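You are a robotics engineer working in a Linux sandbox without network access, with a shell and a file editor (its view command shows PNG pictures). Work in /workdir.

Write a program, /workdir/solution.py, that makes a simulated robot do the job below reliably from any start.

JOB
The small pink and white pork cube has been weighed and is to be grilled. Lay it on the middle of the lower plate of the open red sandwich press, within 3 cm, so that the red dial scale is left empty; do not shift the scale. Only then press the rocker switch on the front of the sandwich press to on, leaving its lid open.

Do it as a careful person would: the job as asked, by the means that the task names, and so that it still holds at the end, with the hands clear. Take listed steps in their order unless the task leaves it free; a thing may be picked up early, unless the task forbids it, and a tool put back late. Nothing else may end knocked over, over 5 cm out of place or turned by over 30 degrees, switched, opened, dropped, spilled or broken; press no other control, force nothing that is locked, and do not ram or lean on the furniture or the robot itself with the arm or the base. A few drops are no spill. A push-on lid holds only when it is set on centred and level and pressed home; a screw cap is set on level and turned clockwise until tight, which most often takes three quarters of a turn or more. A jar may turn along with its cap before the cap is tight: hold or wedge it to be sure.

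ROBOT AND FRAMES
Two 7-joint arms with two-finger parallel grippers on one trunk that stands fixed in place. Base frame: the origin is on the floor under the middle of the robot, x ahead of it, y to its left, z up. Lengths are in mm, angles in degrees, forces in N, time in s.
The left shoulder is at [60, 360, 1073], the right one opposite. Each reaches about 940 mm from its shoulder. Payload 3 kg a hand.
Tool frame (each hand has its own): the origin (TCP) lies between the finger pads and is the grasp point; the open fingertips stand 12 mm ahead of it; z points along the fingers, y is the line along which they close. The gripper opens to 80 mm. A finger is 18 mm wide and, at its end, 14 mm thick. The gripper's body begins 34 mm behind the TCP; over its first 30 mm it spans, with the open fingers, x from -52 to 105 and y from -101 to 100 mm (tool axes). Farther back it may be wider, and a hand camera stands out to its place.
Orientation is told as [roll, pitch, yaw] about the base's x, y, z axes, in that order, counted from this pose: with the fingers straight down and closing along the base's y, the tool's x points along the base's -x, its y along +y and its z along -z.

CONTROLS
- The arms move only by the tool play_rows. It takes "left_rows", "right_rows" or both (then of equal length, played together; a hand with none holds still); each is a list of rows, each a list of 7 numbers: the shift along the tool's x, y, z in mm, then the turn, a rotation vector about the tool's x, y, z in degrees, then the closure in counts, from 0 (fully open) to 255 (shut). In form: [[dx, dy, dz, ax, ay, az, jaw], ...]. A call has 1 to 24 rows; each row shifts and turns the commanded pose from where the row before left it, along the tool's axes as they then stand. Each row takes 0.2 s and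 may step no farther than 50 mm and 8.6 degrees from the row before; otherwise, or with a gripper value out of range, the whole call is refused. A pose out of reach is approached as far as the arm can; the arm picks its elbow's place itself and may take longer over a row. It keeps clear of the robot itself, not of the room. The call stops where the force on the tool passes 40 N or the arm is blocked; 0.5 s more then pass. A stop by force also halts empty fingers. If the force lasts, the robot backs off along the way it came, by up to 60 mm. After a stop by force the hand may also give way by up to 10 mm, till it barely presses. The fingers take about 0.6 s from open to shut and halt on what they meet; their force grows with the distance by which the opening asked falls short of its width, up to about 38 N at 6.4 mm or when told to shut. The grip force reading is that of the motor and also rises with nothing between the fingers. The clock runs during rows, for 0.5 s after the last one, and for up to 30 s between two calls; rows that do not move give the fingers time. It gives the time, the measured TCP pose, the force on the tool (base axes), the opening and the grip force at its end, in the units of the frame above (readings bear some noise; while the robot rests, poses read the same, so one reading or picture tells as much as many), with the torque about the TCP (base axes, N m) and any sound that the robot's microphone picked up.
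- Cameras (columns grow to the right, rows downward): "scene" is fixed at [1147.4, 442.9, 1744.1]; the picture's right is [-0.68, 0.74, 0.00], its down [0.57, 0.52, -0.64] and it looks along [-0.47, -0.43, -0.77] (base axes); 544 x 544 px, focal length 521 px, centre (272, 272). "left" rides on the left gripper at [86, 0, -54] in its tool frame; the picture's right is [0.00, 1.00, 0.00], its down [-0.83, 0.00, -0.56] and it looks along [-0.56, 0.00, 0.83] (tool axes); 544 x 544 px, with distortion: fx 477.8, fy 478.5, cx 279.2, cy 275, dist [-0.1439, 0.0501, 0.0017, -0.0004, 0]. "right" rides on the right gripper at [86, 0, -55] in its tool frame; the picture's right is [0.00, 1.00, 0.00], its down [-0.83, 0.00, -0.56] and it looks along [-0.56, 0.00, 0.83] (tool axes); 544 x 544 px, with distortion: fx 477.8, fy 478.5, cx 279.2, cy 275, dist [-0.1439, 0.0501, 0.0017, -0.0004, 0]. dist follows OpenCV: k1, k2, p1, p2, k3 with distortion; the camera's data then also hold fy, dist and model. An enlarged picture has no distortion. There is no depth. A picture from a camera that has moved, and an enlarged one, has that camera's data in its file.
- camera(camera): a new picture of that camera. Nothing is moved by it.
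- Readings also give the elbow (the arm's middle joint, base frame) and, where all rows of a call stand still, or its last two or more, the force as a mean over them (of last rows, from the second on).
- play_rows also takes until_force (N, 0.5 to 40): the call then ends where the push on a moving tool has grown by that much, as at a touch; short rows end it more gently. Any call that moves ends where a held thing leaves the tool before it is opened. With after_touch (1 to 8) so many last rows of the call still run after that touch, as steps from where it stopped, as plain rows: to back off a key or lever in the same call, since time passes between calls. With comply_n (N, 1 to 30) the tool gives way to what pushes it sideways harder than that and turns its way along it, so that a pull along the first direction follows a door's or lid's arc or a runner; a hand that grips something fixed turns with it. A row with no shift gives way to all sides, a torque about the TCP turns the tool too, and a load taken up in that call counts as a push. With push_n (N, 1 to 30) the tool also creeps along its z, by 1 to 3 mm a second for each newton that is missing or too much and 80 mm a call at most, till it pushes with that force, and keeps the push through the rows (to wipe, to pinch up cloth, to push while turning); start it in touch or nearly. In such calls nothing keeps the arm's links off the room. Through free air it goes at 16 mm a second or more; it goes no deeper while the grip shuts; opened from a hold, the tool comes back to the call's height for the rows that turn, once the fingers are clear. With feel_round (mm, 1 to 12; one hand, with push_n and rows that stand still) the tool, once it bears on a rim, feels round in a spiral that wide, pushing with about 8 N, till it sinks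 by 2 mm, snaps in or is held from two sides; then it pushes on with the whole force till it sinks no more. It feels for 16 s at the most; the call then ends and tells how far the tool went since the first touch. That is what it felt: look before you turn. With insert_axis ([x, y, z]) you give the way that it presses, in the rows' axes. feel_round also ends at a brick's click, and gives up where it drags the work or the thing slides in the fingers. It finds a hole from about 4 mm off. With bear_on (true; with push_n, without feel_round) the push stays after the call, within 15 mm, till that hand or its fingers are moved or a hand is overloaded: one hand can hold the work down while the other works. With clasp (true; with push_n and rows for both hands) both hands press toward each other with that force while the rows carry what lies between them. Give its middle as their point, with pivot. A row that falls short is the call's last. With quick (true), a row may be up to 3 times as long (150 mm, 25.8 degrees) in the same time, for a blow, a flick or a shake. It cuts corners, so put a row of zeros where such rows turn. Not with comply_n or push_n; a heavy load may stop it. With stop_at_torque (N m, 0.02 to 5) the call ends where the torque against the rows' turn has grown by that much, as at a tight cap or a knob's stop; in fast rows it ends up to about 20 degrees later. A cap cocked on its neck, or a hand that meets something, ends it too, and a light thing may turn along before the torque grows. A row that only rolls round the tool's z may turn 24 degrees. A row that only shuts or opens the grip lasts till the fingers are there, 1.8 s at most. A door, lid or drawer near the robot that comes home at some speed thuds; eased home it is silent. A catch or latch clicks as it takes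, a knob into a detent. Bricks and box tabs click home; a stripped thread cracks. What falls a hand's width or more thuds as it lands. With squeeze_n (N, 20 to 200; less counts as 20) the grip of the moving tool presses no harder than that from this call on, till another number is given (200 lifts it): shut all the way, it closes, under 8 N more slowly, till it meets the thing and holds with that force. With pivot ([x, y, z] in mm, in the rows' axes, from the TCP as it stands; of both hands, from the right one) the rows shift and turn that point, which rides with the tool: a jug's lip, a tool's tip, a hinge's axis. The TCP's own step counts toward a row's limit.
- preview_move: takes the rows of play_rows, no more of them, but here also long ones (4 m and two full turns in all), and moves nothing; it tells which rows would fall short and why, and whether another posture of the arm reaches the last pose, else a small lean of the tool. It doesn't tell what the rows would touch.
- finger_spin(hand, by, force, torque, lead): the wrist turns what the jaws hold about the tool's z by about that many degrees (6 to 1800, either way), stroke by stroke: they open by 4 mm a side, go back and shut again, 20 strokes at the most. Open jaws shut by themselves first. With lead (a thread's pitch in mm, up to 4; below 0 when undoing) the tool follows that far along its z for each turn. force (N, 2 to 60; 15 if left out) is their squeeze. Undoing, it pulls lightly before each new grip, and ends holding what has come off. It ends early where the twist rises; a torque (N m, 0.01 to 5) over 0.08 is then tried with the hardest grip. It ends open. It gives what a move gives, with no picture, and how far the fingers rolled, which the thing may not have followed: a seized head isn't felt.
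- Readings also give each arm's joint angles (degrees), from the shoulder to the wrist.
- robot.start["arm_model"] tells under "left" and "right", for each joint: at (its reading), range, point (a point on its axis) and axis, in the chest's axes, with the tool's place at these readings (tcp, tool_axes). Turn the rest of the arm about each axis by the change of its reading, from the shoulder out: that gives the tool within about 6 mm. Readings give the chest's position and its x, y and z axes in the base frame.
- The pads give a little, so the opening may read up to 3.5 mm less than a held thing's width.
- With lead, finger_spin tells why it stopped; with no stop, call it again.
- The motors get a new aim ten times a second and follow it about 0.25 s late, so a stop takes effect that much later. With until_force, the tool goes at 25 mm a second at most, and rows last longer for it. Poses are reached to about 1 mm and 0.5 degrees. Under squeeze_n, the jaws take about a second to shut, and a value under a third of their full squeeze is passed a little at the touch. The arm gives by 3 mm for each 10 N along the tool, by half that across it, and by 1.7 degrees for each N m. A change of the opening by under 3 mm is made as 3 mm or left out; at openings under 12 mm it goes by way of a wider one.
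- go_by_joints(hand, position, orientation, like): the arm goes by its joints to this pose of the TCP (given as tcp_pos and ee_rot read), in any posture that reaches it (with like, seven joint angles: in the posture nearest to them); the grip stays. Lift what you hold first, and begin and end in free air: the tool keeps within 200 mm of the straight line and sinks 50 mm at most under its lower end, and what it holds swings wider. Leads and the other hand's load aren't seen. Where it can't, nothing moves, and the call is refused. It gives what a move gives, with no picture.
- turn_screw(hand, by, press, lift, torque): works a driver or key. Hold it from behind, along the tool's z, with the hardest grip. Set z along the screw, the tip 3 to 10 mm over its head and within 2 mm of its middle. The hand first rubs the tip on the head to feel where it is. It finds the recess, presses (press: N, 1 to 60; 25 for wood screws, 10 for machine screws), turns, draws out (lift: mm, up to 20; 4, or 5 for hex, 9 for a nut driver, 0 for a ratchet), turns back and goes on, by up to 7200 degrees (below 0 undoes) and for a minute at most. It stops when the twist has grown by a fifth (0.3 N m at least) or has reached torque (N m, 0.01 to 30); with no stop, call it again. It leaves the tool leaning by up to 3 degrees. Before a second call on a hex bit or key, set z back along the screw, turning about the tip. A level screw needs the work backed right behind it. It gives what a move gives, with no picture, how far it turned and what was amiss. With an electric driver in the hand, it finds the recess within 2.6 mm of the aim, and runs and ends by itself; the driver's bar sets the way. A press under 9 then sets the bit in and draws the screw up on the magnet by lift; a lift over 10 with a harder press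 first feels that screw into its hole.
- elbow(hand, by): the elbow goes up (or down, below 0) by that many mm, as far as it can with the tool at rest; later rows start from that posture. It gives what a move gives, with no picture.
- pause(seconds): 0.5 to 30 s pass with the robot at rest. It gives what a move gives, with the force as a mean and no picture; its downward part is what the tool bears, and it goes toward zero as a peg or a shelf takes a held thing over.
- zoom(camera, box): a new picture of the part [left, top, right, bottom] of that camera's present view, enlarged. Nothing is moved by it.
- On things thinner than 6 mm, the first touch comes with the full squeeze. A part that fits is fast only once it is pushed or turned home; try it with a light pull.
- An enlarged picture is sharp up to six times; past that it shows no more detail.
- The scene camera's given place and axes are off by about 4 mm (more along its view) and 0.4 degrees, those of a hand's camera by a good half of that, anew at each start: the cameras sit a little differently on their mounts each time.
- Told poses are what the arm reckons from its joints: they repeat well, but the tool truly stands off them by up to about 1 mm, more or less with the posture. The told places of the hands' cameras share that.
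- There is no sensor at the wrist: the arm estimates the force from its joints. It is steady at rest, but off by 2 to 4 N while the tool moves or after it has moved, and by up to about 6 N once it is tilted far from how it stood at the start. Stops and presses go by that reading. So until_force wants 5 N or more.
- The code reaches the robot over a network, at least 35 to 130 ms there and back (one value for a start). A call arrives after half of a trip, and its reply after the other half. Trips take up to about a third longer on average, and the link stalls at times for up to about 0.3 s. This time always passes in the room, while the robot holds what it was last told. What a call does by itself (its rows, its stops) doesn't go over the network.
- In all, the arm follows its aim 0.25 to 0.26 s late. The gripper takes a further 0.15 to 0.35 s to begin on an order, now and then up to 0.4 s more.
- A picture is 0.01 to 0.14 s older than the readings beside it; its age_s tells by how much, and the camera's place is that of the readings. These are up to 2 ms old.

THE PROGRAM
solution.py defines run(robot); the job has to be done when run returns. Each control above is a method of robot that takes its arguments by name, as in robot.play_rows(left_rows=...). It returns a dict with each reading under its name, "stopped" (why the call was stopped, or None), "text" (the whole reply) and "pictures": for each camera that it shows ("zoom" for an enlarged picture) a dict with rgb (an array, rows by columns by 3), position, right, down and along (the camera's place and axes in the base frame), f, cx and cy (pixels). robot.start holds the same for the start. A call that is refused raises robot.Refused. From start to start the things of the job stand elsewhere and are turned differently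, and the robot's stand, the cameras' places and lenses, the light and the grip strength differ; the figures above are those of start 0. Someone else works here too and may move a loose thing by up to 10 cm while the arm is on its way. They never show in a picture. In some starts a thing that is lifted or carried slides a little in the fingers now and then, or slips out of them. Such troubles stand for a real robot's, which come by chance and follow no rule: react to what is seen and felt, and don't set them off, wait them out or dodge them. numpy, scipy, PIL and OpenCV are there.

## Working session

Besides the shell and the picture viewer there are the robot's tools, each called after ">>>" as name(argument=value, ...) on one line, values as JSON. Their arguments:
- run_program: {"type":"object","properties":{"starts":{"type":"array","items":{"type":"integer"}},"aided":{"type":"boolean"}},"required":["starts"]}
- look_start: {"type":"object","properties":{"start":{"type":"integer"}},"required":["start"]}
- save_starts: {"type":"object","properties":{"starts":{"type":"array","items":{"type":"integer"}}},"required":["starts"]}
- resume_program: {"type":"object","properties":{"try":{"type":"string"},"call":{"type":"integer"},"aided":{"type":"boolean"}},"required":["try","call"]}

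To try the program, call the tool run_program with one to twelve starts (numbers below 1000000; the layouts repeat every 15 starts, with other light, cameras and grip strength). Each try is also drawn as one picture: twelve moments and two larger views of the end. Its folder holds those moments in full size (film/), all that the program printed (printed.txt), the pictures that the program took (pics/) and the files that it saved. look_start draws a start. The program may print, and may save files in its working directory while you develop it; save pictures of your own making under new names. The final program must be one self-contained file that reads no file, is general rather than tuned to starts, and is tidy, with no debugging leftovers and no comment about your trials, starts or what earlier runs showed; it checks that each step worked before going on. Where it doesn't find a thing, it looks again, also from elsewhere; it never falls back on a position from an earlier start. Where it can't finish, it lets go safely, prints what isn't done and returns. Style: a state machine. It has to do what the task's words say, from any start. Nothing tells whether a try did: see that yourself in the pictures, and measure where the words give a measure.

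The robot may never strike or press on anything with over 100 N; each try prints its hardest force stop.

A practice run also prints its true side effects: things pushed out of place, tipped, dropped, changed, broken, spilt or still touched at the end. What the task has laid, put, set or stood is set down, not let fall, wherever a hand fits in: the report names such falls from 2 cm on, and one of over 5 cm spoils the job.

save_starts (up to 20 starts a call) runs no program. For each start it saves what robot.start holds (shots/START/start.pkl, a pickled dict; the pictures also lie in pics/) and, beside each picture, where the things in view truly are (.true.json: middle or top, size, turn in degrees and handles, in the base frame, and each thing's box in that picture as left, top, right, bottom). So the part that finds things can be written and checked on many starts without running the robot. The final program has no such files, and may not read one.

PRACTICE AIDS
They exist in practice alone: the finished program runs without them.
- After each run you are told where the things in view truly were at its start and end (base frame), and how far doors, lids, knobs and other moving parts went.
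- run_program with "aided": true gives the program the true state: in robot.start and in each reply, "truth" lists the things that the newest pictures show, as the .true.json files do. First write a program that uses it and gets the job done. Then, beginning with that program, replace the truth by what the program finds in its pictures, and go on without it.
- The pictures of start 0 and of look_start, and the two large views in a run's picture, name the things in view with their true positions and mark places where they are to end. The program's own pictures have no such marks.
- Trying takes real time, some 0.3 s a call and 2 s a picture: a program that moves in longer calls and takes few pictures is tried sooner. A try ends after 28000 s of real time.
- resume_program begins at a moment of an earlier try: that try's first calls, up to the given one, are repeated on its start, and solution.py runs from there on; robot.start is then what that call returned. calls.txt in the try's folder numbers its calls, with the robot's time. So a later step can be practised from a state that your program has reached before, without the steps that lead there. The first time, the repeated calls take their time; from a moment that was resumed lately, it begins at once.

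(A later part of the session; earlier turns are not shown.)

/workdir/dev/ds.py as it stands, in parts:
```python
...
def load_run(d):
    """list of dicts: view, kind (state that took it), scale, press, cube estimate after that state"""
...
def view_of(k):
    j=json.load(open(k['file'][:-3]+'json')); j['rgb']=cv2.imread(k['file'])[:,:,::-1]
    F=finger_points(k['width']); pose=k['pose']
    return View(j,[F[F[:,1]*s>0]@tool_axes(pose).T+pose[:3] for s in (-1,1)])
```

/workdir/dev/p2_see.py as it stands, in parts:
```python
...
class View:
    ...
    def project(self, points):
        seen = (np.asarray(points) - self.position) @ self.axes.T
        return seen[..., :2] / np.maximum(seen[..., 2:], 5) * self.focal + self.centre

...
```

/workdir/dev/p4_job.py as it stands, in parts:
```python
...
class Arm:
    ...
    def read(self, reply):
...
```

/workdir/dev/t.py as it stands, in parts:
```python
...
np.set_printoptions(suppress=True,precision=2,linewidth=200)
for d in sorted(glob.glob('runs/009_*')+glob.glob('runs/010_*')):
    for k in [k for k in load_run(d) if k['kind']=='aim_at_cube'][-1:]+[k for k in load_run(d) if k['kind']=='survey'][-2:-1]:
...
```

```bash
cd /workdir; cat dev/p4_job.py dev/p5_log.py
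```

```text
# ---------------------------------------------------------------------------------- moving

class Trouble(Exception):
    """A step didn't go as it should."""


class Arm:
    """One arm with its hand and camera, as last read."""

    MAX_ROWS = 24

    def __init__(self, robot, hand):
        self.robot, self.hand = robot, hand
        self.model = ArmModel(hand, robot.start)
        self.pose = np.zeros(6)
        self.read(robot.start)
        self.opening = self.width

    def read(self, reply):
        roll, pitch, yaw = reply[f"{self.hand}_ee_rot"]
        yaw = self.pose[5] + wrap(yaw - self.pose[5])       # the wrist turns past 180 degrees
        self.pose = np.array([*reply[f"{self.hand}_tcp_pos"], roll, pitch, yaw], float)
        self.joints = np.array(reply[f"{self.hand}_joint angles"], float)
        self.width = reply[f"{self.hand}_grip_width"]
        self.force = np.array(reply[f"{self.hand}_wrist_force"], float)
        self.stopped = reply["stopped"]
        self.clicked = "click" in reply["text"]

    @property
    def posture(self):
        return Posture(self.model, self.pose, self.joints)

    @property
    def holds_cube(self):
        return self.opening == 0 and 17 < self.width < 42

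    def play(self, poses, **options):
        """Play one row from each pose to the next."""
        jaw = round(255 * (1 - min(self.opening / FULL_OPENING, 1)))
        rows = []
        for start, goal in zip(poses, poses[1:]):
            into_tool = tool_axes(start).T
            turn = Rotation.from_matrix(into_tool @ tool_axes(goal)).as_rotvec(degrees=True)
            rows.append([*(into_tool @ (goal - start)[:3]).tolist(), *turn.tolist(), jaw])
        self.read(self.robot.play_rows(**{f"{self.hand}_rows": rows}, **options))

    def set_opening(self, opening):
        self.opening = opening
        self.play([self.pose] * 3, squeeze_n=GENTLE_SQUEEZE)

    def slide(self, goal, mm, **options):
        """Go straight toward a pose, so many mm a row; False where the move was stopped."""
        while True:
            count = steps_between(self.pose, goal, mm, 6)
            self.play(np.linspace(self.pose, goal, count + 1)[:self.MAX_ROWS + 1], **options)
            if self.stopped or count <= self.MAX_ROWS:
                return not self.stopped

    def move(self, goal, mm=30, within=4.0, **options):
        """Go straight to a pose, and see that the hand got there."""
        for _ in range(3):
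            if steps_between(self.pose, goal, within, within / 2) == 1:
                return
            if not self.slide(goal, mm, **options):
                raise Trouble(f"the {self.hand} arm was stopped: {self.stopped}")
        if steps_between(self.pose, goal, 8, 4) > 1:
            raise Trouble(f"the {self.hand} arm fell short")

    def look(self):
        picture = self.robot.camera(camera=self.hand)["pictures"][self.hand]
        fingers = finger_points(self.width) @ tool_axes(self.pose).T + self.pose[:3]
        on_left = finger_points(self.width)[:, 1] > 0
        return View(picture, (fingers[on_left], fingers[~on_left]))


# ---------------------------------------------------------------------------------- the job

class Job:
    """The state machine.  Each state is a method that returns the next state, or None at the end."""

    MAX_TROUBLES = 12
    MAX_SAME_TROUBLE = 4
    MAX_APPROACHES = 14

    def __init__(self, robot):
        self.robot = robot
        self.arms = {hand: Arm(robot, hand) for hand in HANDS}
        self.arm = self.arms["left"]        # the one at work
        self.scale = self.press = self.room = self.cube = None
        self.transfer = self.push = None
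        self.laid_down = self.cube_placed = self.switched_on = False
        self.approaches = 0

    def run(self):
        state, troubles = self.survey, Counter()
        while state is not None:
            try:
                state = state()
            except (Trouble, self.robot.Refused) as trouble:
                print(f"Trouble in '{state.__name__}': {trouble}.")
                troubles[str(trouble)] += 1
                hopeless = (sum(troubles.values()) >= self.MAX_TROUBLES
                            or troubles[str(trouble)] >= self.MAX_SAME_TROUBLE)
                state = self.give_up if hopeless else self.recover

    # The states.

    def survey(self):
        """Find everything with the hands drawn back, and decide what is left to do."""
        self.park(HANDS)
        self.cube_placed = False
        self.locate()
        off_middle = np.linalg.norm(self.press.to_local(self.cube.point) - PLATE_MIDDLE)
        self.cube_placed = self.laid_down and off_middle < PLACED_WITHIN
        if not self.cube_placed:
            return self.approach_cube
        return self.finish if self.switched_on else self.approach_rocker

    def approach_cube(self):
        self.approaches += 1
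        if self.approaches > self.MAX_APPROACHES:
            return self.give_up
        self.transfer = plan_transfer(self.cube, self.scale, self.press, self.postures(), self.obstacles())
        if self.transfer is None:
            raise Trouble("no hand can take the cube from where it lies")
        self.work_with(self.transfer.hand, self.transfer.opening)
        self.travel(self.arm, backed(self.transfer.pick, STAND_OFF))
        return self.aim_at_cube

    def aim_at_cube(self):
        """Look from close by, as the cube may have been moved, and correct the grip or plan anew."""
        planned, seen = self.cube, self.cube_near(self.cube.point, 60)
        if seen is None:
            raise Trouble("the cube isn't where it was")
        shift, turn = seen.point - planned.point, wrap(seen.yaw - planned.yaw, 90)
        self.cube = seen
        self.transfer = self.transfer._replace(pick=self.transfer.pick + np.r_[shift, 0, 0, turn])
        if (np.linalg.norm(shift) > 25 or abs(turn) > 20
                or not can_transfer(self.transfer, self.arm.posture, self.obstacles(), TIGHT_CLEARANCE - 3)):
            return self.approach_cube
        return self.grasp

    def grasp(self):
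        arm, pick = self.arm, self.transfer.pick
        arm.move(backed(pick, STAND_OFF), mm=10)
        arm.move(backed(pick, STAND_OFF * 0.6), mm=10, within=1.5)
        arm.move(pick, mm=4, within=1.5, until_force=9)
        seen = self.cube_near(self.cube.point, 25)
        if seen is not None and seen.distance(self.cube) > 9:
            raise Trouble("the cube isn't between the fingers")
        self.laid_down = False
        arm.set_opening(0)
        if not arm.holds_cube:
            raise Trouble("the fingers missed the cube")
        arm.move(raised(pick), mm=8)
        return self.carry

    def carry(self):
        arm, goal = self.arm, raised(self.transfer.place)
        corners = carrying_corners(arm.posture, goal, self.scale, self.press, self.room, self.obstacles())
        for corner in corners:
            arm.move(corner, mm=20)
        if corners:
            arm.move(goal, mm=20)
        self.travel(arm, goal, mm=20)
        if not arm.holds_cube:
            raise Trouble("the cube isn't in the fingers any more")
        return self.set_down

    def set_down(self):
        self.lay_down(self.transfer.place)
        self.laid_down = True
        return self.survey

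    def approach_rocker(self):
        self.push = plan_push(self.press, self.postures(), self.obstacles())
        if self.push is None:
            raise Trouble("no hand can get at the rocker")
        self.work_with(self.push.hand, FULL_OPENING)
        self.inspect_front()
        return self.press_rocker

    def press_rocker(self):
        """Push in small steps till it clicks or resists, and no farther, as the press slides easily."""
        arm, ready = self.arm, push_pose(self.push, self.press, ROCKER_GAP)
        self.travel(arm, ready, mm=5, until_force=15)
        arm.move(ready, mm=4, within=1.0)
        idle, firm_steps = arm.force, 0
        for gap in np.arange(ROCKER_GAP - 8, -ROCKER_STROKE, -2):
            arm.slide(push_pose(self.push, self.press, gap), mm=1.5, until_force=20)
            firm_steps += (idle - arm.force) @ self.press.axes[:, 0] > 6
            if arm.clicked or arm.stopped or firm_steps == 3:
                break
        arm.move(ready, mm=5)
        self.switched_on = lamp_is_lit(self.inspect_front(), self.press)
        if not self.switched_on:
            raise Trouble("the pilot lamp stays dark")
        return self.survey

    def recover(self):
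        """Carry on if the cube is still in hand once the fingers have settled; else look afresh."""
        self.arm.set_opening(self.arm.opening)
        if self.arm.holds_cube:
            return self.carry
        if self.arm.opening == 0:
            self.arm.set_opening(self.transfer.opening)
        return self.survey

    def give_up(self):
        """Put the cube back if it is in hand, and draw the hands away."""
        if self.arm.holds_cube:
            with suppress(Trouble, self.robot.Refused):
                self.travel(self.arm, raised(self.transfer.pick), mm=20)
                self.lay_down(self.transfer.pick)
        with suppress(Trouble, self.robot.Refused):
            if self.arm.holds_cube:
                self.lay_down(np.r_[self.arm.pose[:2], COUNTER_Z + 20, self.arm.pose[3:]], feel_from=self.arm.pose)
            self.park(HANDS)
        return self.finish

    def finish(self):
        if self.cube_placed and self.switched_on:
            print("Done: the cube lies on the middle of the plate and the press is on.")
        if not self.cube_placed:
            print("Not done: the cube isn't seen on the middle of the plate.")
        if not self.switched_on:
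            print("Not done: the press isn't switched on.")
        return None

    # Looking.

    def locate(self):
        """Find the scale, the press and the cube, from the other lookouts too if need be."""
        views = [arm.look() for arm in self.arms.values()]
        spare = [(hand, LOOKOUTS[hand][i]) for i in (1, 2) for hand in HANDS]
        while not self.fit_all(views):
            if not spare:
                raise Trouble("the scale, the press or the cube can't be seen")
            hand, lookout = spare.pop(0)
            self.travel(self.arms[hand], make_pose(*lookout))
            views.append(self.arms[hand].look())
            self.park([hand])

    def fit_all(self, views):
        scale = fit_appliance(SCALE_SHAPE, views, counter_grid(45, range(0, 360, 45)))
        if scale is None:
            return False
        press = fit_appliance(PRESS_SHAPE, [view.without(SCALE_SHAPE, scale) for view in views],
                              counter_grid(30, (-30, -10, 10, 30)))
        if press is None:
            return False
        self.scale, self.press, self.room = scale, press, self.room or press
        self.cube = find_cube_in_room(views, scale, press, self.room)
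        return self.cube is not None

    def cube_near(self, point, reach):
        spots = patch(Place(*point, 0), (-reach, -reach), (reach, reach), point[2])
        return find_cube([(self.arm.look(), spots)])

    def inspect_front(self):
        """A view of the press's front from close by, by which its place is corrected."""
        self.travel(self.arm, push_pose(self.push, self.press, *ROCKER_VIEW))
        view = self.arm.look().without(SCALE_SHAPE, self.scale)
        press = fit_appliance(PRESS_SHAPE, [view], [self.press])
        if press is None or press.distance(self.press) > 20:
            raise Trouble("the press isn't where it was")
        self.press = press
        return view

    # Moving.

    def postures(self):
        return {hand: arm.posture for hand, arm in self.arms.items()}

    def obstacles(self):
        return Obstacles([(self.scale, SCALE_BOXES), (self.press, PRESS_BOXES), (self.room, ROOM_BOXES)])

    def travel(self, arm, goal, mm=30, **options):
        """Go to a pose, round whatever is in the way.  The lookouts lie above it all."""
        corners = [goal]
        if self.room is not None:
            way = arm.model.route(arm.joints, arm.pose, goal, arm.width, self.obstacles())
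            if way is None:
                raise Trouble(f"the {arm.hand} arm has no clear way")
            corners = way[0]
        for corner in corners:
            arm.move(corner, mm, **options)

    def park(self, hands):
        for hand in hands:
            self.travel(self.arms[hand], make_pose(*LOOKOUTS[hand][0]))

    def work_with(self, hand, opening):
        self.park(set(HANDS) - {hand})
        self.arm = self.arms[hand]
        self.arm.set_opening(opening)

    def lay_down(self, pose, feel_from=None):
        """Lower the cube till it touches, which is sooner if it has slid in the fingers, and let go."""
        arm = self.arm
        arm.move(shifted(pose, (0, 0, 18)) if feel_from is None else feel_from, mm=5, within=1.5)
        arm.slide(shifted(pose, (0, 0, -1)), mm=1, until_force=6)
        arm.set_opening(GRIP_STYLES[0][1])
        arm.move(backed(arm.pose, STAND_OFF), mm=10)


def run(robot):
    Job(robot).run()


# DEV LOGGING
import time as _time, pickle as _pickle
def _f(p): return None if p is None else '(' + ' '.join('%.0f' % v for v in p) + ')'
def _wrap_state(name):
    f = getattr(Job, name)
    def g(self):
        try:
            return f(self)
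        finally:
            a = self.arm
            extra = ''
            if name == 'survey': extra = f'sc{_f(self.scale)} pr{_f(self.press)} cu{_f(self.cube)}'
            elif name == 'approach_cube': extra = f'{self.transfer and (self.transfer.hand, _f(self.transfer.pick), _f(self.transfer.place))}'
            elif name == 'aim_at_cube': extra = f'cu{_f(self.cube)}'
            elif name in ('approach_rocker', 'press_rocker'): extra = f'pr{_f(self.press)} on={self.switched_on}'
            elif a: extra = f'w={a.width}'
            _log.write(f'{name} {extra}\n'); _log.flush()
    g.__name__ = name
    setattr(Job, name, g)
_log = open('log.txt', 'w')
for _n in 'survey approach_cube aim_at_cube grasp carry set_down approach_rocker press_rocker recover give_up'.split(): _wrap_state(_n)
_read = Arm.read
def _read2(self, reply):
    _read(self, reply)
    _log.write(f"   t={reply['t']} {self.hand[0]} {np.round(self.pose,1).tolist()} q={np.round(self.joints).astype(int).tolist()} w={self.width} F={reply[self.hand+'_wrist_force']} {reply['stopped'] or ''} {[l for l in reply['text'].splitlines() if 'heard' in l] or ''}\n")
Arm.read = _read2
_look = Arm.look
_count = [0]
def _look2(self):
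    v = _look(self); _count[0] += 1
    w = copy.copy(v); w.rgb = v.rgb.astype(np.float16); w.red = v.red.astype(np.float16)
    _pickle.dump({'pose': self.pose, 'width': self.width, 'hand': self.hand}, open(f'v{_count[0]:02d}.pkl', 'wb'))
    _log.write(f'   look {_count[0]} {self.hand}\n')
    return v
Arm.look = _look2
_fit_cube = fit_cube
def fit_cube(view, guess, reach):
    c, s = _fit_cube(view, guess, reach)
    if s > 0.45: _log.write(f'      cube {_f(c)} {s:.2f}\n')
    return c, s
_inspect = Job.inspect_front
def _inspect2(self):
    v = _inspect(self); lamp = self.press.to_base(LAMP_SPOT); per = v.focal[0] / v.depth(lamp); near = np.zeros_like(v.free)
    cv2.circle(near, v.project(lamp).round().astype(int).tolist(), int(11 * per), 1, -1)
    m = v.rgb.min(axis=2)[near & v.free > 0]
    _log.write(f'lamp max {m.max():.0f} area {(m > 200).sum() / per ** 2:.1f}\n')
    return v
Job.inspect_front = _inspect2
```

```bash
cd /workdir; ls; ls runs | tr '\n' ' '; echo; cat dev/ds.py; cat dev/mp.py; cat dev/ev2.py; cat dev/ev4.py; nproc
```

```text
__pycache__
dev
pics
runs
shots
solution.py
start0
002_start0 003_start0 006_start15 006_start16 006_start17 006_start18 006_start19 006_start20 006_start21 006_start22 006_start23 006_start24 006_start25 006_start26 007_start27 007_start28 007_start29 007_start30 007_start31 007_start32 007_start33 007_start45 007_start47 007_start48 007_start56 007_start59 008_start0 008_start1 008_start2 008_start4 009_start105 009_start106 009_start107 009_start108 009_start109 009_start110 009_start111 009_start112 010_start113 010_start114 010_start115 010_start116 010_start117 010_start118 010_start119 010_start120 010_start121 010_start122 010_start123 010_start124 
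exec(open('dev/ev2.py').read().split("\nif __name__")[0])
import glob,re,os
def load_run(d):
    """list of dicts: view, kind (state that took it), scale, press, cube estimate after that state"""
    pics=sorted(p for p in glob.glob(d+'/pics/*.png') if not os.path.basename(p).startswith('000') and ('left' in p or 'right' in p))
    out=[];pend=[];sc=pr=None
    P=lambda line,k:(lambda m:m and Place(*map(float,m.group(1).split())))(re.search(k+r'\(([^)]*)\)',line))
    for line in open(d+'/log.txt'):
        if line.startswith('   look'):
            n=int(line.split()[1]); k=pickle.load(open(f'{d}/v{n:02d}.pkl','rb'))
            pend.append(dict(k,file=pics[n-1],run=d))
        elif re.match('[a-z]',line) and not line.startswith('lamp'):
            sc=P(line,'sc') or sc; pr=P(line,'pr') or pr
            for k in pend: out.append(dict(k,kind=line.split()[0],scale=sc,press=pr,cube=P(line,'cu')))
            pend=[]
    return out
def view_of(k):
    j=json.load(open(k['file'][:-3]+'json')); j['rgb']=cv2.imread(k['file'])[:,:,::-1]
    F=finger_points(k['width']); pose=k['pose']
    return View(j,[F[F[:,1]*s>0]@tool_axes(pose).T+pose[:3] for s in (-1,1)])
import sys,cv2,numpy as np,glob
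# usage: mp.py out cols flip files...
out,cols,flip=sys.argv[1],int(sys.argv[2]),int(sys.argv[3])
ims=[]
for f in sys.argv[4:]:
    im=cv2.imread(f); im=cv2.resize(im,(544,544))
    if flip and 'scene' not in f: im=im[::-1,::-1].copy()
    cv2.putText(im,'/'.join(f.split('/')[-3::2]),(4,16),0,.5,(0,255,0),1); ims.append(im)
while len(ims)%cols: ims.append(np.zeros_like(ims[0]))
cv2.imwrite(out,np.vstack([np.hstack(ims[i:i+cols]) for i in range(0,len(ims),cols)]))
exec(open('dev/p1_head.py').read()+open('dev/p2_see.py').read()+open('dev/p3_plan.py').read())
import pickle,json,time,sys
def truth(s):
    t={x['name']:x for x in json.load(open(f'shots/{s}/pics/000_scene.true.json'))['things']}
    c=t['pork cube'];p=t['second sandwich press plate']
    return Place(*c['centre'][:2],PAN_Z,c['yaw']),Place(*p['top'][:2],COUNTER_Z,p['yaw']+90),Place(*c['centre'][:2],COUNTER_Z,c['yaw']+90)
def hv(st,h):
    pose=np.r_[st[h+'_tcp_pos'],st[h+'_ee_rot']]; F=finger_points(st[h+'_grip_width'])
    return View(st['pictures'][h],[F[F[:,1]*s>0]@tool_axes(pose).T+pose[:3] for s in (-1,1)])
def overlay(v,items):
    im=v.rgb[:,:,::-1].astype(np.uint8).copy()
    im[v.free==0]//=2
    for shape,pl in items:
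        for pts,red,f in shape:
            cv2.polylines(im,[(v.outline(pl.to_base(pts))*16).astype(np.int32)],True,(0,255,0) if red else (255,255,0),1,cv2.LINE_AA,4)
    return im
if __name__=='__main__':
    ims=[]
    for s in (2,3,4,5):
        st=pickle.load(open(f'shots/{s}/start.pkl','rb')); cube,press,scale=truth(s)
        for v in (hv(st,'right'),hv(st,'left')):
            ims.append(overlay(v,[(PRESS_SHAPE,press),(SCALE_SHAPE,scale),([(CUBE_POINTS,1,0)],cube)]))
        ims.append(cv2.cvtColor(((hv(st,'right').red+1)*127).astype(np.uint8),cv2.COLOR_GRAY2BGR))
    cv2.imwrite('dev/v.jpg',np.hstack([np.vstack(ims[i:i+3]) for i in range(0,12,3)]))
exec(open('dev/ev2.py').read().split("\nif __name__")[0])
PARK={'right':make_pose((390,-330,1260),15,18),'left':make_pose((390,290,1260),-33,18)}
def setup(s):
    st=pickle.load(open(f'shots/{s}/start.pkl','rb')); cube,press,scale=truth(s)
    P={}
    for h in HANDS:
        m=ArmModel(h,st); p=np.r_[st[h+'_tcp_pos'],st[h+'_ee_rot']]
        P[h]=Posture(m,PARK[h],m.reach(np.array(st[h+'_joint angles']),p,PARK[h]))
    return cube,press,scale,P,Obstacles([(press,PRESS_BOXES),(scale,SCALE_BOXES),(press,ROOM_BOXES)])
if __name__=='__main__':
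  np.set_printoptions(suppress=True,precision=0,linewidth=200)
  for s in range(15):
    cube,press,scale,P,obs=setup(s)
    t0=time.time(); T=plan_transfer(cube,press,P,obs)
    print(s,round(time.time()-t0,1),T and (T.hand,T.opening,T.pick,T.place,press.to_local(T.place[:3])))
    out=[]
    for p in push_options():
        pose=push_pose(p,press,0); m=P[p.hand].model; j=m.reach(P[p.hand].joints,P[p.hand].pose,pose)
        o2=Obstacles([(scale,SCALE_BOXES)])
        out.append(None if j is None else (int(m.hand_clearance(pose,p.opening,obs)),int(min(m.hand_clearance(pose,p.opening,o2),m.arm_clearance(j,obs))),int(strain(m,j))))
    print('    ',str(out).replace(' ',''))
2
```

```bash
cd /workdir; ls runs/010_start122 runs/010_start122/pics | head -80; grep -v '^   t=' runs/010_start122/log.txt; cat runs/010_start122/printed.txt
```

```text
runs/010_start122:
calls.txt
film
film.png
log.txt
pics
printed.txt
solution.py
v01.pkl
v02.pkl
v03.pkl
v04.pkl
v05.pkl
v06.pkl
v07.pkl
v08.pkl
v09.pkl
v10.pkl
v11.pkl
v12.pkl
v13.pkl
v14.pkl

runs/010_start122/pics:
000_left.json
000_left.png
000_right.json
000_right.png
000_scene.json
000_scene.png
003_left.json
003_left.png
004_right.json
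004_right.png
010_left.json
010_left.png
015_left.json
015_left.png
026_left.json
026_left.png
027_right.json
027_right.png
031_left.json
031_left.png
036_left.json
036_left.png
050_left.json
050_left.png
051_right.json
051_right.png
055_left.json
055_left.png
065_left.json
065_left.png
067_left.json
067_left.png
068_right.json
068_right.png
   look 1 left
   look 2 right
      cube (1072 -422 880 42) 0.57
      cube (1073 -421 880 45) 0.56
      cube (1000 -170 880 53) 0.65
      cube (704 -182 1081 12) 0.89
      cube (704 -182 1081 13) 0.89
      cube (790 -283 1081 84) 0.49
survey sc(706 -183 880 280) pr(844 193 880 0) cu(704 -182 1081 13)
approach_cube ('left', '(704 -182 1101 0 40 -167)', '(844 193 958 0 40 -172)')
   look 3 left
      cube (702 -185 1081 10) 0.98
aim_at_cube cu(702 -185 1081 10)
   look 4 left
      cube (699 -185 1081 12) 0.97
grasp w=24.5
carry w=14.3
recover w=55.6
   look 5 left
   look 6 right
      cube (1069 -418 880 44) 0.51
      cube (620 60 880 69) 0.93
      cube (1069 -418 880 44) 0.52
      cube (998 -168 880 53) 0.64
      cube (788 -284 1081 83) 0.51
survey sc(707 -181 880 280) pr(844 192 880 0) cu(620 60 880 69)
approach_cube ('left', '(620 60 898 0 -10 -21)', '(844 192 956 0 -10 -12)')
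   look 7 left
      cube (617 63 880 -18) 0.94
aim_at_cube cu(617 63 880 -18)
   look 8 left
      cube (618 62 880 75) 0.77
grasp w=24.5
carry w=24.5
set_down w=55.6
   look 9 left
   look 10 right
      cube (851 194 938 76) 0.94
      cube (1066 -414 880 48) 0.49
      cube (1063 -412 880 43) 0.47
      cube (998 -168 880 53) 0.63
      cube (1028 -377 880 46) 0.47
      cube (789 -282 1081 88) 0.54
      cube (843 194 938 39) 0.93
      cube (842 197 938 76) 0.94
      cube (844 194 938 35) 0.90
survey sc(707 -181 880 281) pr(844 193 880 0) cu(851 194 938 76)
   look 11 left
lamp max 52 area 0.0
approach_rocker pr(840 192 880 0) on=False
   look 12 left
lamp max 255 area 15.0
press_rocker pr(840 191 880 0) on=True
   look 13 left
   look 14 right
      cube (851 193 938 -14) 0.92
      cube (1070 -420 880 43) 0.54
      cube (1074 -422 880 46) 0.55
      cube (996 -167 880 53) 0.61
      cube (787 -285 1081 -42) 0.52
      cube (843 195 938 53) 0.92
      cube (842 197 938 78) 0.94
      cube (842 194 938 39) 0.90
survey sc(706 -183 880 279) pr(845 192 880 0) cu(851 193 938 -14)
Trouble in 'carry': the left arm was stopped: stopped in row 15 (left hand): the held thing left the tool; the commanded pose is now the measured one.
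Done: the cube lies on the middle of the plate and the press is on.
```

```bash
cd /workdir; cat > dev/c1.py <<'EOF'
exec(open('dev/ds.py').read())
ims=[]
for d in sorted(glob.glob('runs/010_*')):
    for k in load_run(d):
        if k['kind']=='aim_at_cube' and k['cube']:
            im=cv2.imread(k['file']); v=view_of(k)
            c=v.project(k['cube'].point+(0,0,12)).astype(int)
            u=cv2.cvtColor(np.clip(v.rgb,0,255).astype(np.uint8),cv2.COLOR_RGB2BGR)
            u=cv2.copyMakeBorder(u,100,100,100,100,0)
            cr=u[c[1]+100-90:c[1]+100+90,c[0]+100-90:c[0]+100+90][::-1,::-1].copy()
            if cr.shape[:2]!=(180,180): continue
            cv2.putText(cr,d[-3:]+' '+os.path.basename(k['file'])[:3],(2,12),0,.45,(0,255,0),1)
            ims.append(cr)
while len(ims)%8: ims.append(np.zeros_like(ims[0]))
cv2.imwrite('dev/v.jpg',np.vstack([np.hstack(ims[i:i+8]) for i in range(0,len(ims),8)]))
print(len(ims))
EOF
python3 dev/c1.py
```

```text
32
```

View /workdir/dev/v.jpg

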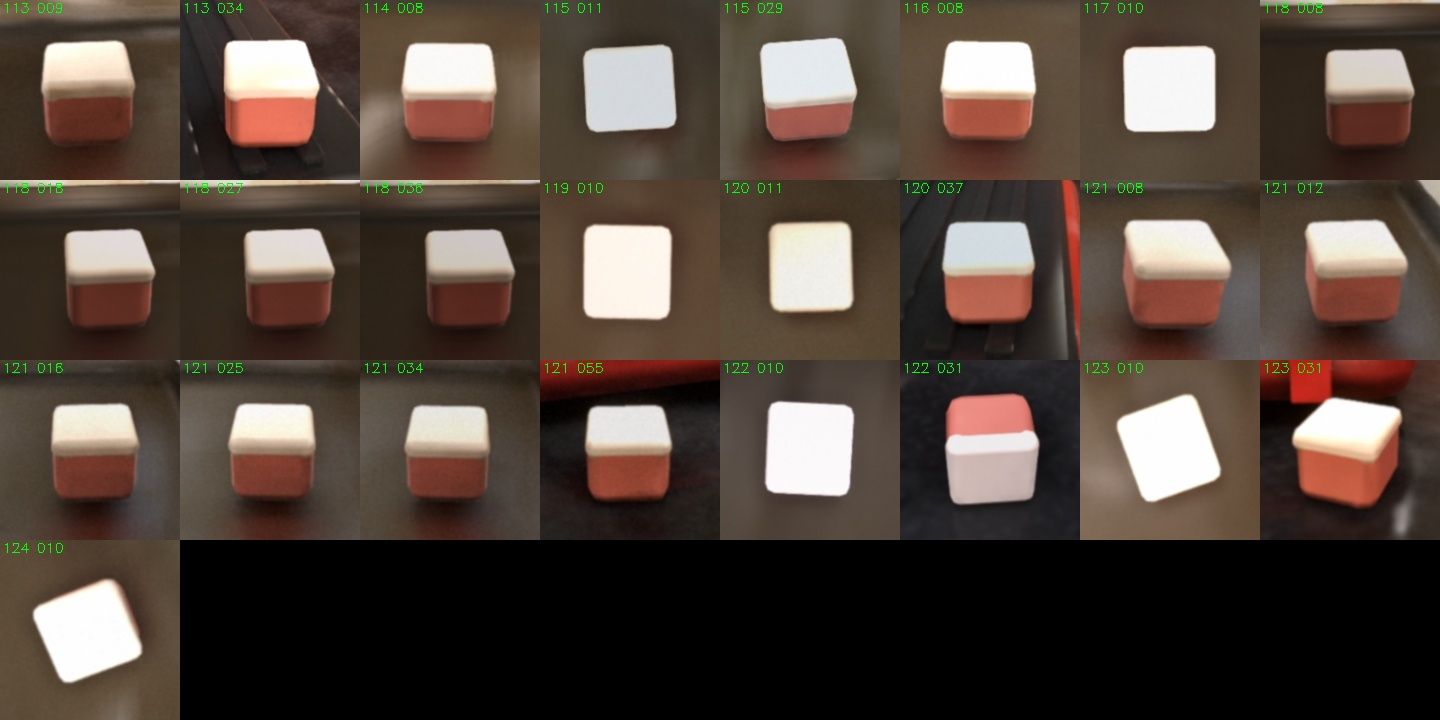

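```bash
cd /workdir; for s in 010_start121 010_start122 010_start123 009_start105; do echo == $s; grep -n -B7 -A7 'left the tool' runs/$s/log.txt | cut -c1-210 | grep -v ' cube (' ; done
```

```text
== 010_start121
72-   t=62.6 l [629.0, -199.2, 1145.2, 0.2, -27.9, -18.5] q=[28, 35, 28, 68, -35, 58, 43] w=52.0 F=[-2.0, 0.7, 1.4]  
73-   t=65.4 l [647.6, -205.7, 1108.8, -0.3, -28.2, -17.9] q=[29, 40, 26, 66, -36, 55, 44] w=52.0 F=[-2.0, 2.2, 2.6]  
74-   look 12 left
75-   t=68.0 l [647.6, -205.6, 1108.4, -0.3, -28.2, -17.9] q=[29, 40, 26, 66, -36, 55, 44] w=24.2 F=[-1.3, 1.9, 1.8]  
76-   t=69.8 l [636.5, -201.5, 1149.4, -0.3, -28.2, -17.9] q=[29, 37, 27, 66, -35, 59, 42] w=24.2 F=[0.9, 1.8, -0.1]  
77-grasp w=24.2
78-   t=73.9 l [729.1, 118.2, 1150.5, 0.4, -27.9, -15.1] q=[-5, 14, 28, 99, -15, 41, 14] w=24.2 F=[-0.7, 0.8, 0.9]  
79:   t=75.6 l [728.7, 118.6, 1055.4, -0.1, -27.9, -14.9] q=[-3, 20, 25, 106, -20, 29, 19] w=10.3 F=[-1.0, 1.2, 1.6] stopped in row 6 (left hand): the held thing left the tool; the commanded pose is now the mea
80-carry w=10.3
81-   t=76.6 l [728.7, 118.4, 1055.5, -0.1, -27.8, -14.8] q=[-3, 20, 25, 106, -20, 29, 19] w=0.0 F=[-1.0, 2.3, 0.9]  
82-   t=78.2 l [728.7, 118.4, 1055.5, -0.1, -27.8, -14.8] q=[-3, 20, 25, 106, -20, 29, 19] w=51.7 F=[-1.0, 2.3, 1.1]  
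83-recover w=51.7
84-   t=81.8 l [390.6, 290.2, 1258.5, 0.0, -18.3, -33.1] q=[-5, -50, 8, 138, 16, 77, -34] w=51.7 F=[-0.9, 1.2, 0.5]  
85-   look 13 left
86-   look 14 right
== 010_start122
22-   t=21.8 l [674.7, -188.9, 1134.2, 0.4, 40.0, -169.9] q=[42, 43, 11, 56, -46, 65, -108] w=56.0 F=[2.7, 2.5, -1.4]  
23-   t=24.7 l [701.4, -184.6, 1099.7, -0.2, 39.7, -170.3] q=[41, 48, 11, 52, -46, 63, -109] w=56.0 F=[3.5, 3.9, -2.9]  
24-   look 4 left
26-   t=27.9 l [701.3, -184.6, 1099.7, -0.2, 39.7, -170.3] q=[41, 48, 11, 52, -46, 63, -109] w=24.5 F=[3.3, 3.9, -2.8]  
27-   t=29.8 l [685.2, -188.1, 1138.8, -0.5, 40.1, -170.5] q=[42, 46, 11, 51, -46, 67, -110] w=24.5 F=[2.0, 3.8, -1.6]  
28-grasp w=24.5
29:   t=33.4 l [673.4, 88.1, 1137.1, 0.5, 40.1, -171.4] q=[19, 6, 7, 112, -42, 34, -116] w=14.3 F=[3.4, 3.5, -0.8] stopped in row 15 (left hand): the held thing left the tool; the commanded pose is now the meas
30-carry w=14.3
31-   t=34.5 l [673.4, 88.3, 1137.1, 0.5, 40.1, -171.2] q=[19, 6, 7, 112, -42, 34, -116] w=0.0 F=[3.6, 3.1, -0.4]  
32-   t=36.1 l [673.4, 88.3, 1137.1, 0.5, 40.1, -171.2] q=[19, 6, 7, 112, -42, 34, -116] w=55.6 F=[3.7, 3.0, -0.4]  
33-recover w=55.6
34-   t=41.6 l [402.0, 282.5, 1254.3, -0.2, -15.5, -38.7] q=[6, -46, 2, 136, 10, 77, -33] w=55.6 F=[2.7, 3.0, -4.4]  
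35-   t=42.6 l [390.2, 290.0, 1260.6, 0.0, -18.0, -33.0] q=[4, -50, 2, 138, 10, 76, -28] w=55.6 F=[2.9, 1.8, -2.4]  
36-   look 5 left
== 010_start123
20-aim_at_cube cu(744 -191 1081 2)
21-   t=20.3 l [701.2, -175.3, 1154.7, 0.3, 40.1, -199.8] q=[32, 36, 14, 69, -33, 41, -141] w=56.1 F=[3.2, -1.6, 2.1]  
22-   t=21.4 l [718.0, -181.3, 1133.4, 0.3, 40.0, -199.7] q=[32, 40, 14, 64, -33, 41, -142] w=56.1 F=[2.2, -2.1, 1.0]  
23-   t=24.2 l [743.2, -189.8, 1100.7, -0.2, 39.7, -199.5] q=[33, 49, 13, 54, -33, 43, -143] w=56.1 F=[1.3, -0.9, 0.1]  
24-   look 4 left
26-   t=26.5 l [743.9, -189.7, 1101.1, -0.3, 39.8, -199.6] q=[33, 49, 13, 54, -34, 43, -143] w=32.0 F=[1.8, -1.7, 0.2]  
27:   t=27.5 l [736.5, -187.9, 1118.4, -0.3, 40.0, -199.7] q=[33, 46, 13, 56, -34, 43, -143] w=26.2 F=[1.5, 0.3, 0.4] stopped in row 3 (left hand): the held thing left the tool; the commanded pose is now the me
28-grasp w=26.2
29-   t=28.4 l [736.6, -187.9, 1118.3, -0.3, 40.0, -199.6] q=[33, 46, 13, 56, -33, 43, -143] w=23.5 F=[1.5, 0.2, 0.2]  
30-recover w=23.5
31:   t=30.8 l [736.9, -53.7, 1118.5, 0.1, 40.1, -197.2] q=[20, 27, 14, 88, -32, 29, -144] w=0.0 F=[-0.5, -1.9, 2.2] stopped in row 8 (left hand): the held thing left the tool; the commanded pose is now the mea
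32-carry w=0.0
33-   t=31.8 l [737.3, -53.5, 1118.2, 0.1, 40.1, -197.1] q=[20, 27, 14, 88, -32, 29, -144] w=0.0 F=[-0.5, -1.2, 2.9]  
34-   t=33.1 l [737.3, -53.5, 1118.2, 0.1, 40.1, -197.1] q=[20, 27, 14, 88, -32, 29, -144] w=56.1 F=[-0.5, -1.3, 2.9]  
35-recover w=56.1
36-   t=38.5 l [459.2, 220.8, 1231.4, 0.0, -6.3, -65.6] q=[15, -27, 2, 124, 6, 80, -50] w=56.1 F=[-0.4, 1.5, 1.5]  
37-   t=40.2 l [390.9, 291.0, 1259.5, -0.5, -18.1, -33.1] q=[6, -50, 1, 138, 9, 75, -28] w=56.1 F=[3.9, -2.1, 2.5]  
38-   look 5 left
== 009_start105
63-   t=82.4 l [811.5, 59.8, 1019.6, 0.1, -28.3, -58.6] q=[20, 40, -1, 74, 25, 46, -54] w=55.9 F=[-0.2, 0.9, -0.3]  
64-   t=83.6 l [819.2, 49.1, 994.8, 0.1, -27.9, -59.1] q=[20, 45, 0, 70, 25, 46, -54] w=55.9 F=[-0.2, 0.0, 1.1]  
65-   t=86.4 l [829.6, 32.6, 958.2, 0.1, -27.9, -59.1] q=[21, 51, 0, 65, 24, 44, -53] w=55.9 F=[-0.4, 0.7, 1.7]  
66-   look 9 left
67-   t=89.3 l [829.6, 32.8, 958.1, 0.1, -27.9, -58.6] q=[21, 51, 0, 65, 24, 44, -52] w=26.5 F=[0.9, 0.9, -0.3]  
68-   t=91.0 l [823.2, 41.9, 997.8, 0.1, -27.9, -59.1] q=[20, 46, 0, 68, 24, 47, -52] w=26.5 F=[1.2, 2.0, -0.1]  
69-grasp w=26.5
70:   t=93.1 l [879.4, 139.5, 997.4, -0.3, -28.0, -16.7] q=[27, 50, -18, 66, 22, 39, -12] w=15.6 F=[-1.1, 0.9, 0.2] stopped in row 8 (left hand): the held thing left the tool; the commanded pose is now the meas
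71-carry w=15.6
72-recover w=15.6
73-   t=93.9 l [883.4, 144.7, 997.3, -0.3, -27.9, -14.7] q=[27, 50, -19, 65, 22, 40, -10] w=0.0 F=[-2.2, 0.0, 0.9]  
74-carry w=0.0
75-   t=95.3 l [883.3, 144.1, 997.7, -0.4, -28.0, -14.3] q=[27, 50, -20, 65, 21, 40, -10] w=46.0 F=[-1.2, 0.7, 1.7]  
76-recover w=46.0
77-   t=99.9 l [390.5, 290.5, 1260.7, 0.4, -18.0, -33.5] q=[32, -52, -15, 138, -8, 75, -11] w=46.0 F=[0.3, 1.7, -0.2]  
```

```bash
cd /workdir; cat > dev/c2.py <<'EOF'
import glob,re,numpy as np
for d in sorted(glob.glob('runs/009_*')+glob.glob('runs/01*')):
    L=open(d+'/log.txt').read().splitlines(); cu=None
    for i,l in enumerate(L):
        m=re.match(r'aim_at_cube cu\((.*)\)',l)
        if m: cu=list(map(float,m.group(1).split()))
        if l.startswith('grasp'):
            T=[x for x in L[max(0,i-8):i] if x.startswith('   t=')]
            p=eval(re.search(r'\[.*?\]',T[-1]).group(0))
            ws=[re.search(r'w=(\S+)',x).group(1) for x in T[-3:]]
            nxt=[x for x in L[i+1:] if x.startswith('carry')][:1]
            print(d[5:],'z',cu[2],'tilt',-round(p[4]),'skew',round((p[5]-cu[3]+45)%90-45),ws,nxt)
EOF
python3 dev/c2.py
```

```text
009_start105 z 1081.0 tilt -30 skew 0 ['55.9', '24.6', '24.6'] ['carry w=24.6']
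009_start105 z 938.0 tilt 28 skew 0 ['55.9', '26.5', '26.5'] ['carry w=15.6']
009_start105 z 938.0 tilt 28 skew 0 ['56.1', '26.5', '26.5'] ['carry w=26.5']
009_start106 z 1081.0 tilt 28 skew 0 ['56.0', '24.6', '24.6'] ['carry w=24.6']
009_start107 z 1081.0 tilt -40 skew 0 ['56.0', '24.5', '24.5'] ['carry w=24.5']
009_start108 z 1081.0 tilt -48 skew 0 ['55.9', '26.4', '25.9'] ['carry w=25.9']
009_start108 z 938.0 tilt 28 skew 0 ['55.9', '26.4', '26.4'] ['carry w=26.4']
009_start109 z 1081.0 tilt -48 skew -22 ['55.8', '33.0', '33.0'] ['carry w=33.0']
009_start110 z 1081.0 tilt -40 skew 0 ['56.1', '24.6', '24.6'] ['carry w=24.6']
009_start111 z 1081.0 tilt -30 skew 0 ['55.9', '26.2', '26.2'] ['carry w=26.2']
009_start112 z 1081.0 tilt 20 skew -1 ['56.0', '26.4', '26.4'] ['carry w=26.4']
009_start112 z 938.0 tilt 10 skew 0 ['56.0', '26.6', '26.6'] ['carry w=26.6']
010_start113 z 1081.0 tilt 28 skew 0 ['56.0', '24.5', '24.5'] ['carry w=24.5']
010_start113 z 938.0 tilt 28 skew 0 ['56.0', '24.5', '24.5'] ['carry w=24.5']
010_start114 z 1081.0 tilt 20 skew 0 ['55.9', '26.5', '26.5'] ['carry w=26.5']
010_start115 z 1081.0 tilt -30 skew 0 ['56.0', '56.0', '0.0'] ['carry w=26.6']
010_start115 z 1081.0 tilt 10 skew -1 ['55.7', '26.6', '26.6'] ['carry w=26.6']
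010_start116 z 1081.0 tilt 20 skew 0 ['55.8', '26.5', '26.5'] ['carry w=26.5']
010_start117 z 1081.0 tilt -40 skew 0 ['56.8', '26.5', '26.5'] ['carry w=26.5']
010_start119 z 1081.0 tilt -40 skew 0 ['56.0', '24.6', '24.6'] ['carry w=24.6']
010_start120 z 1081.0 tilt -30 skew 0 ['55.4', '24.8', '24.1'] ['carry w=23.4']
010_start120 z 938.0 tilt 28 skew 0 ['56.1', '24.8', '24.8'] ['carry w=24.4']
010_start121 z 1081.0 tilt 28 skew 0 ['52.0', '24.2', '24.2'] ['carry w=10.3']
010_start121 z 880.0 tilt 28 skew 0 ['55.7', '24.5', '24.1'] ['carry w=24.1']
010_start122 z 1081.0 tilt -40 skew 0 ['56.0', '24.5', '24.5'] ['carry w=14.3']
010_start122 z 880.0 tilt 10 skew 1 ['55.6', '24.5', '24.5'] ['carry w=24.5']
010_start123 z 1081.0 tilt -40 skew -22 ['56.1', '32.0', '26.2'] ['carry w=0.0']
010_start123 z 880.0 tilt 28 skew 22 ['56.1', '24.8', '24.8'] ['carry w=24.8']
010_start124 z 1081.0 tilt -48 skew -22 ['56.0', '33.1', '33.1'] ['carry w=33.1']
```

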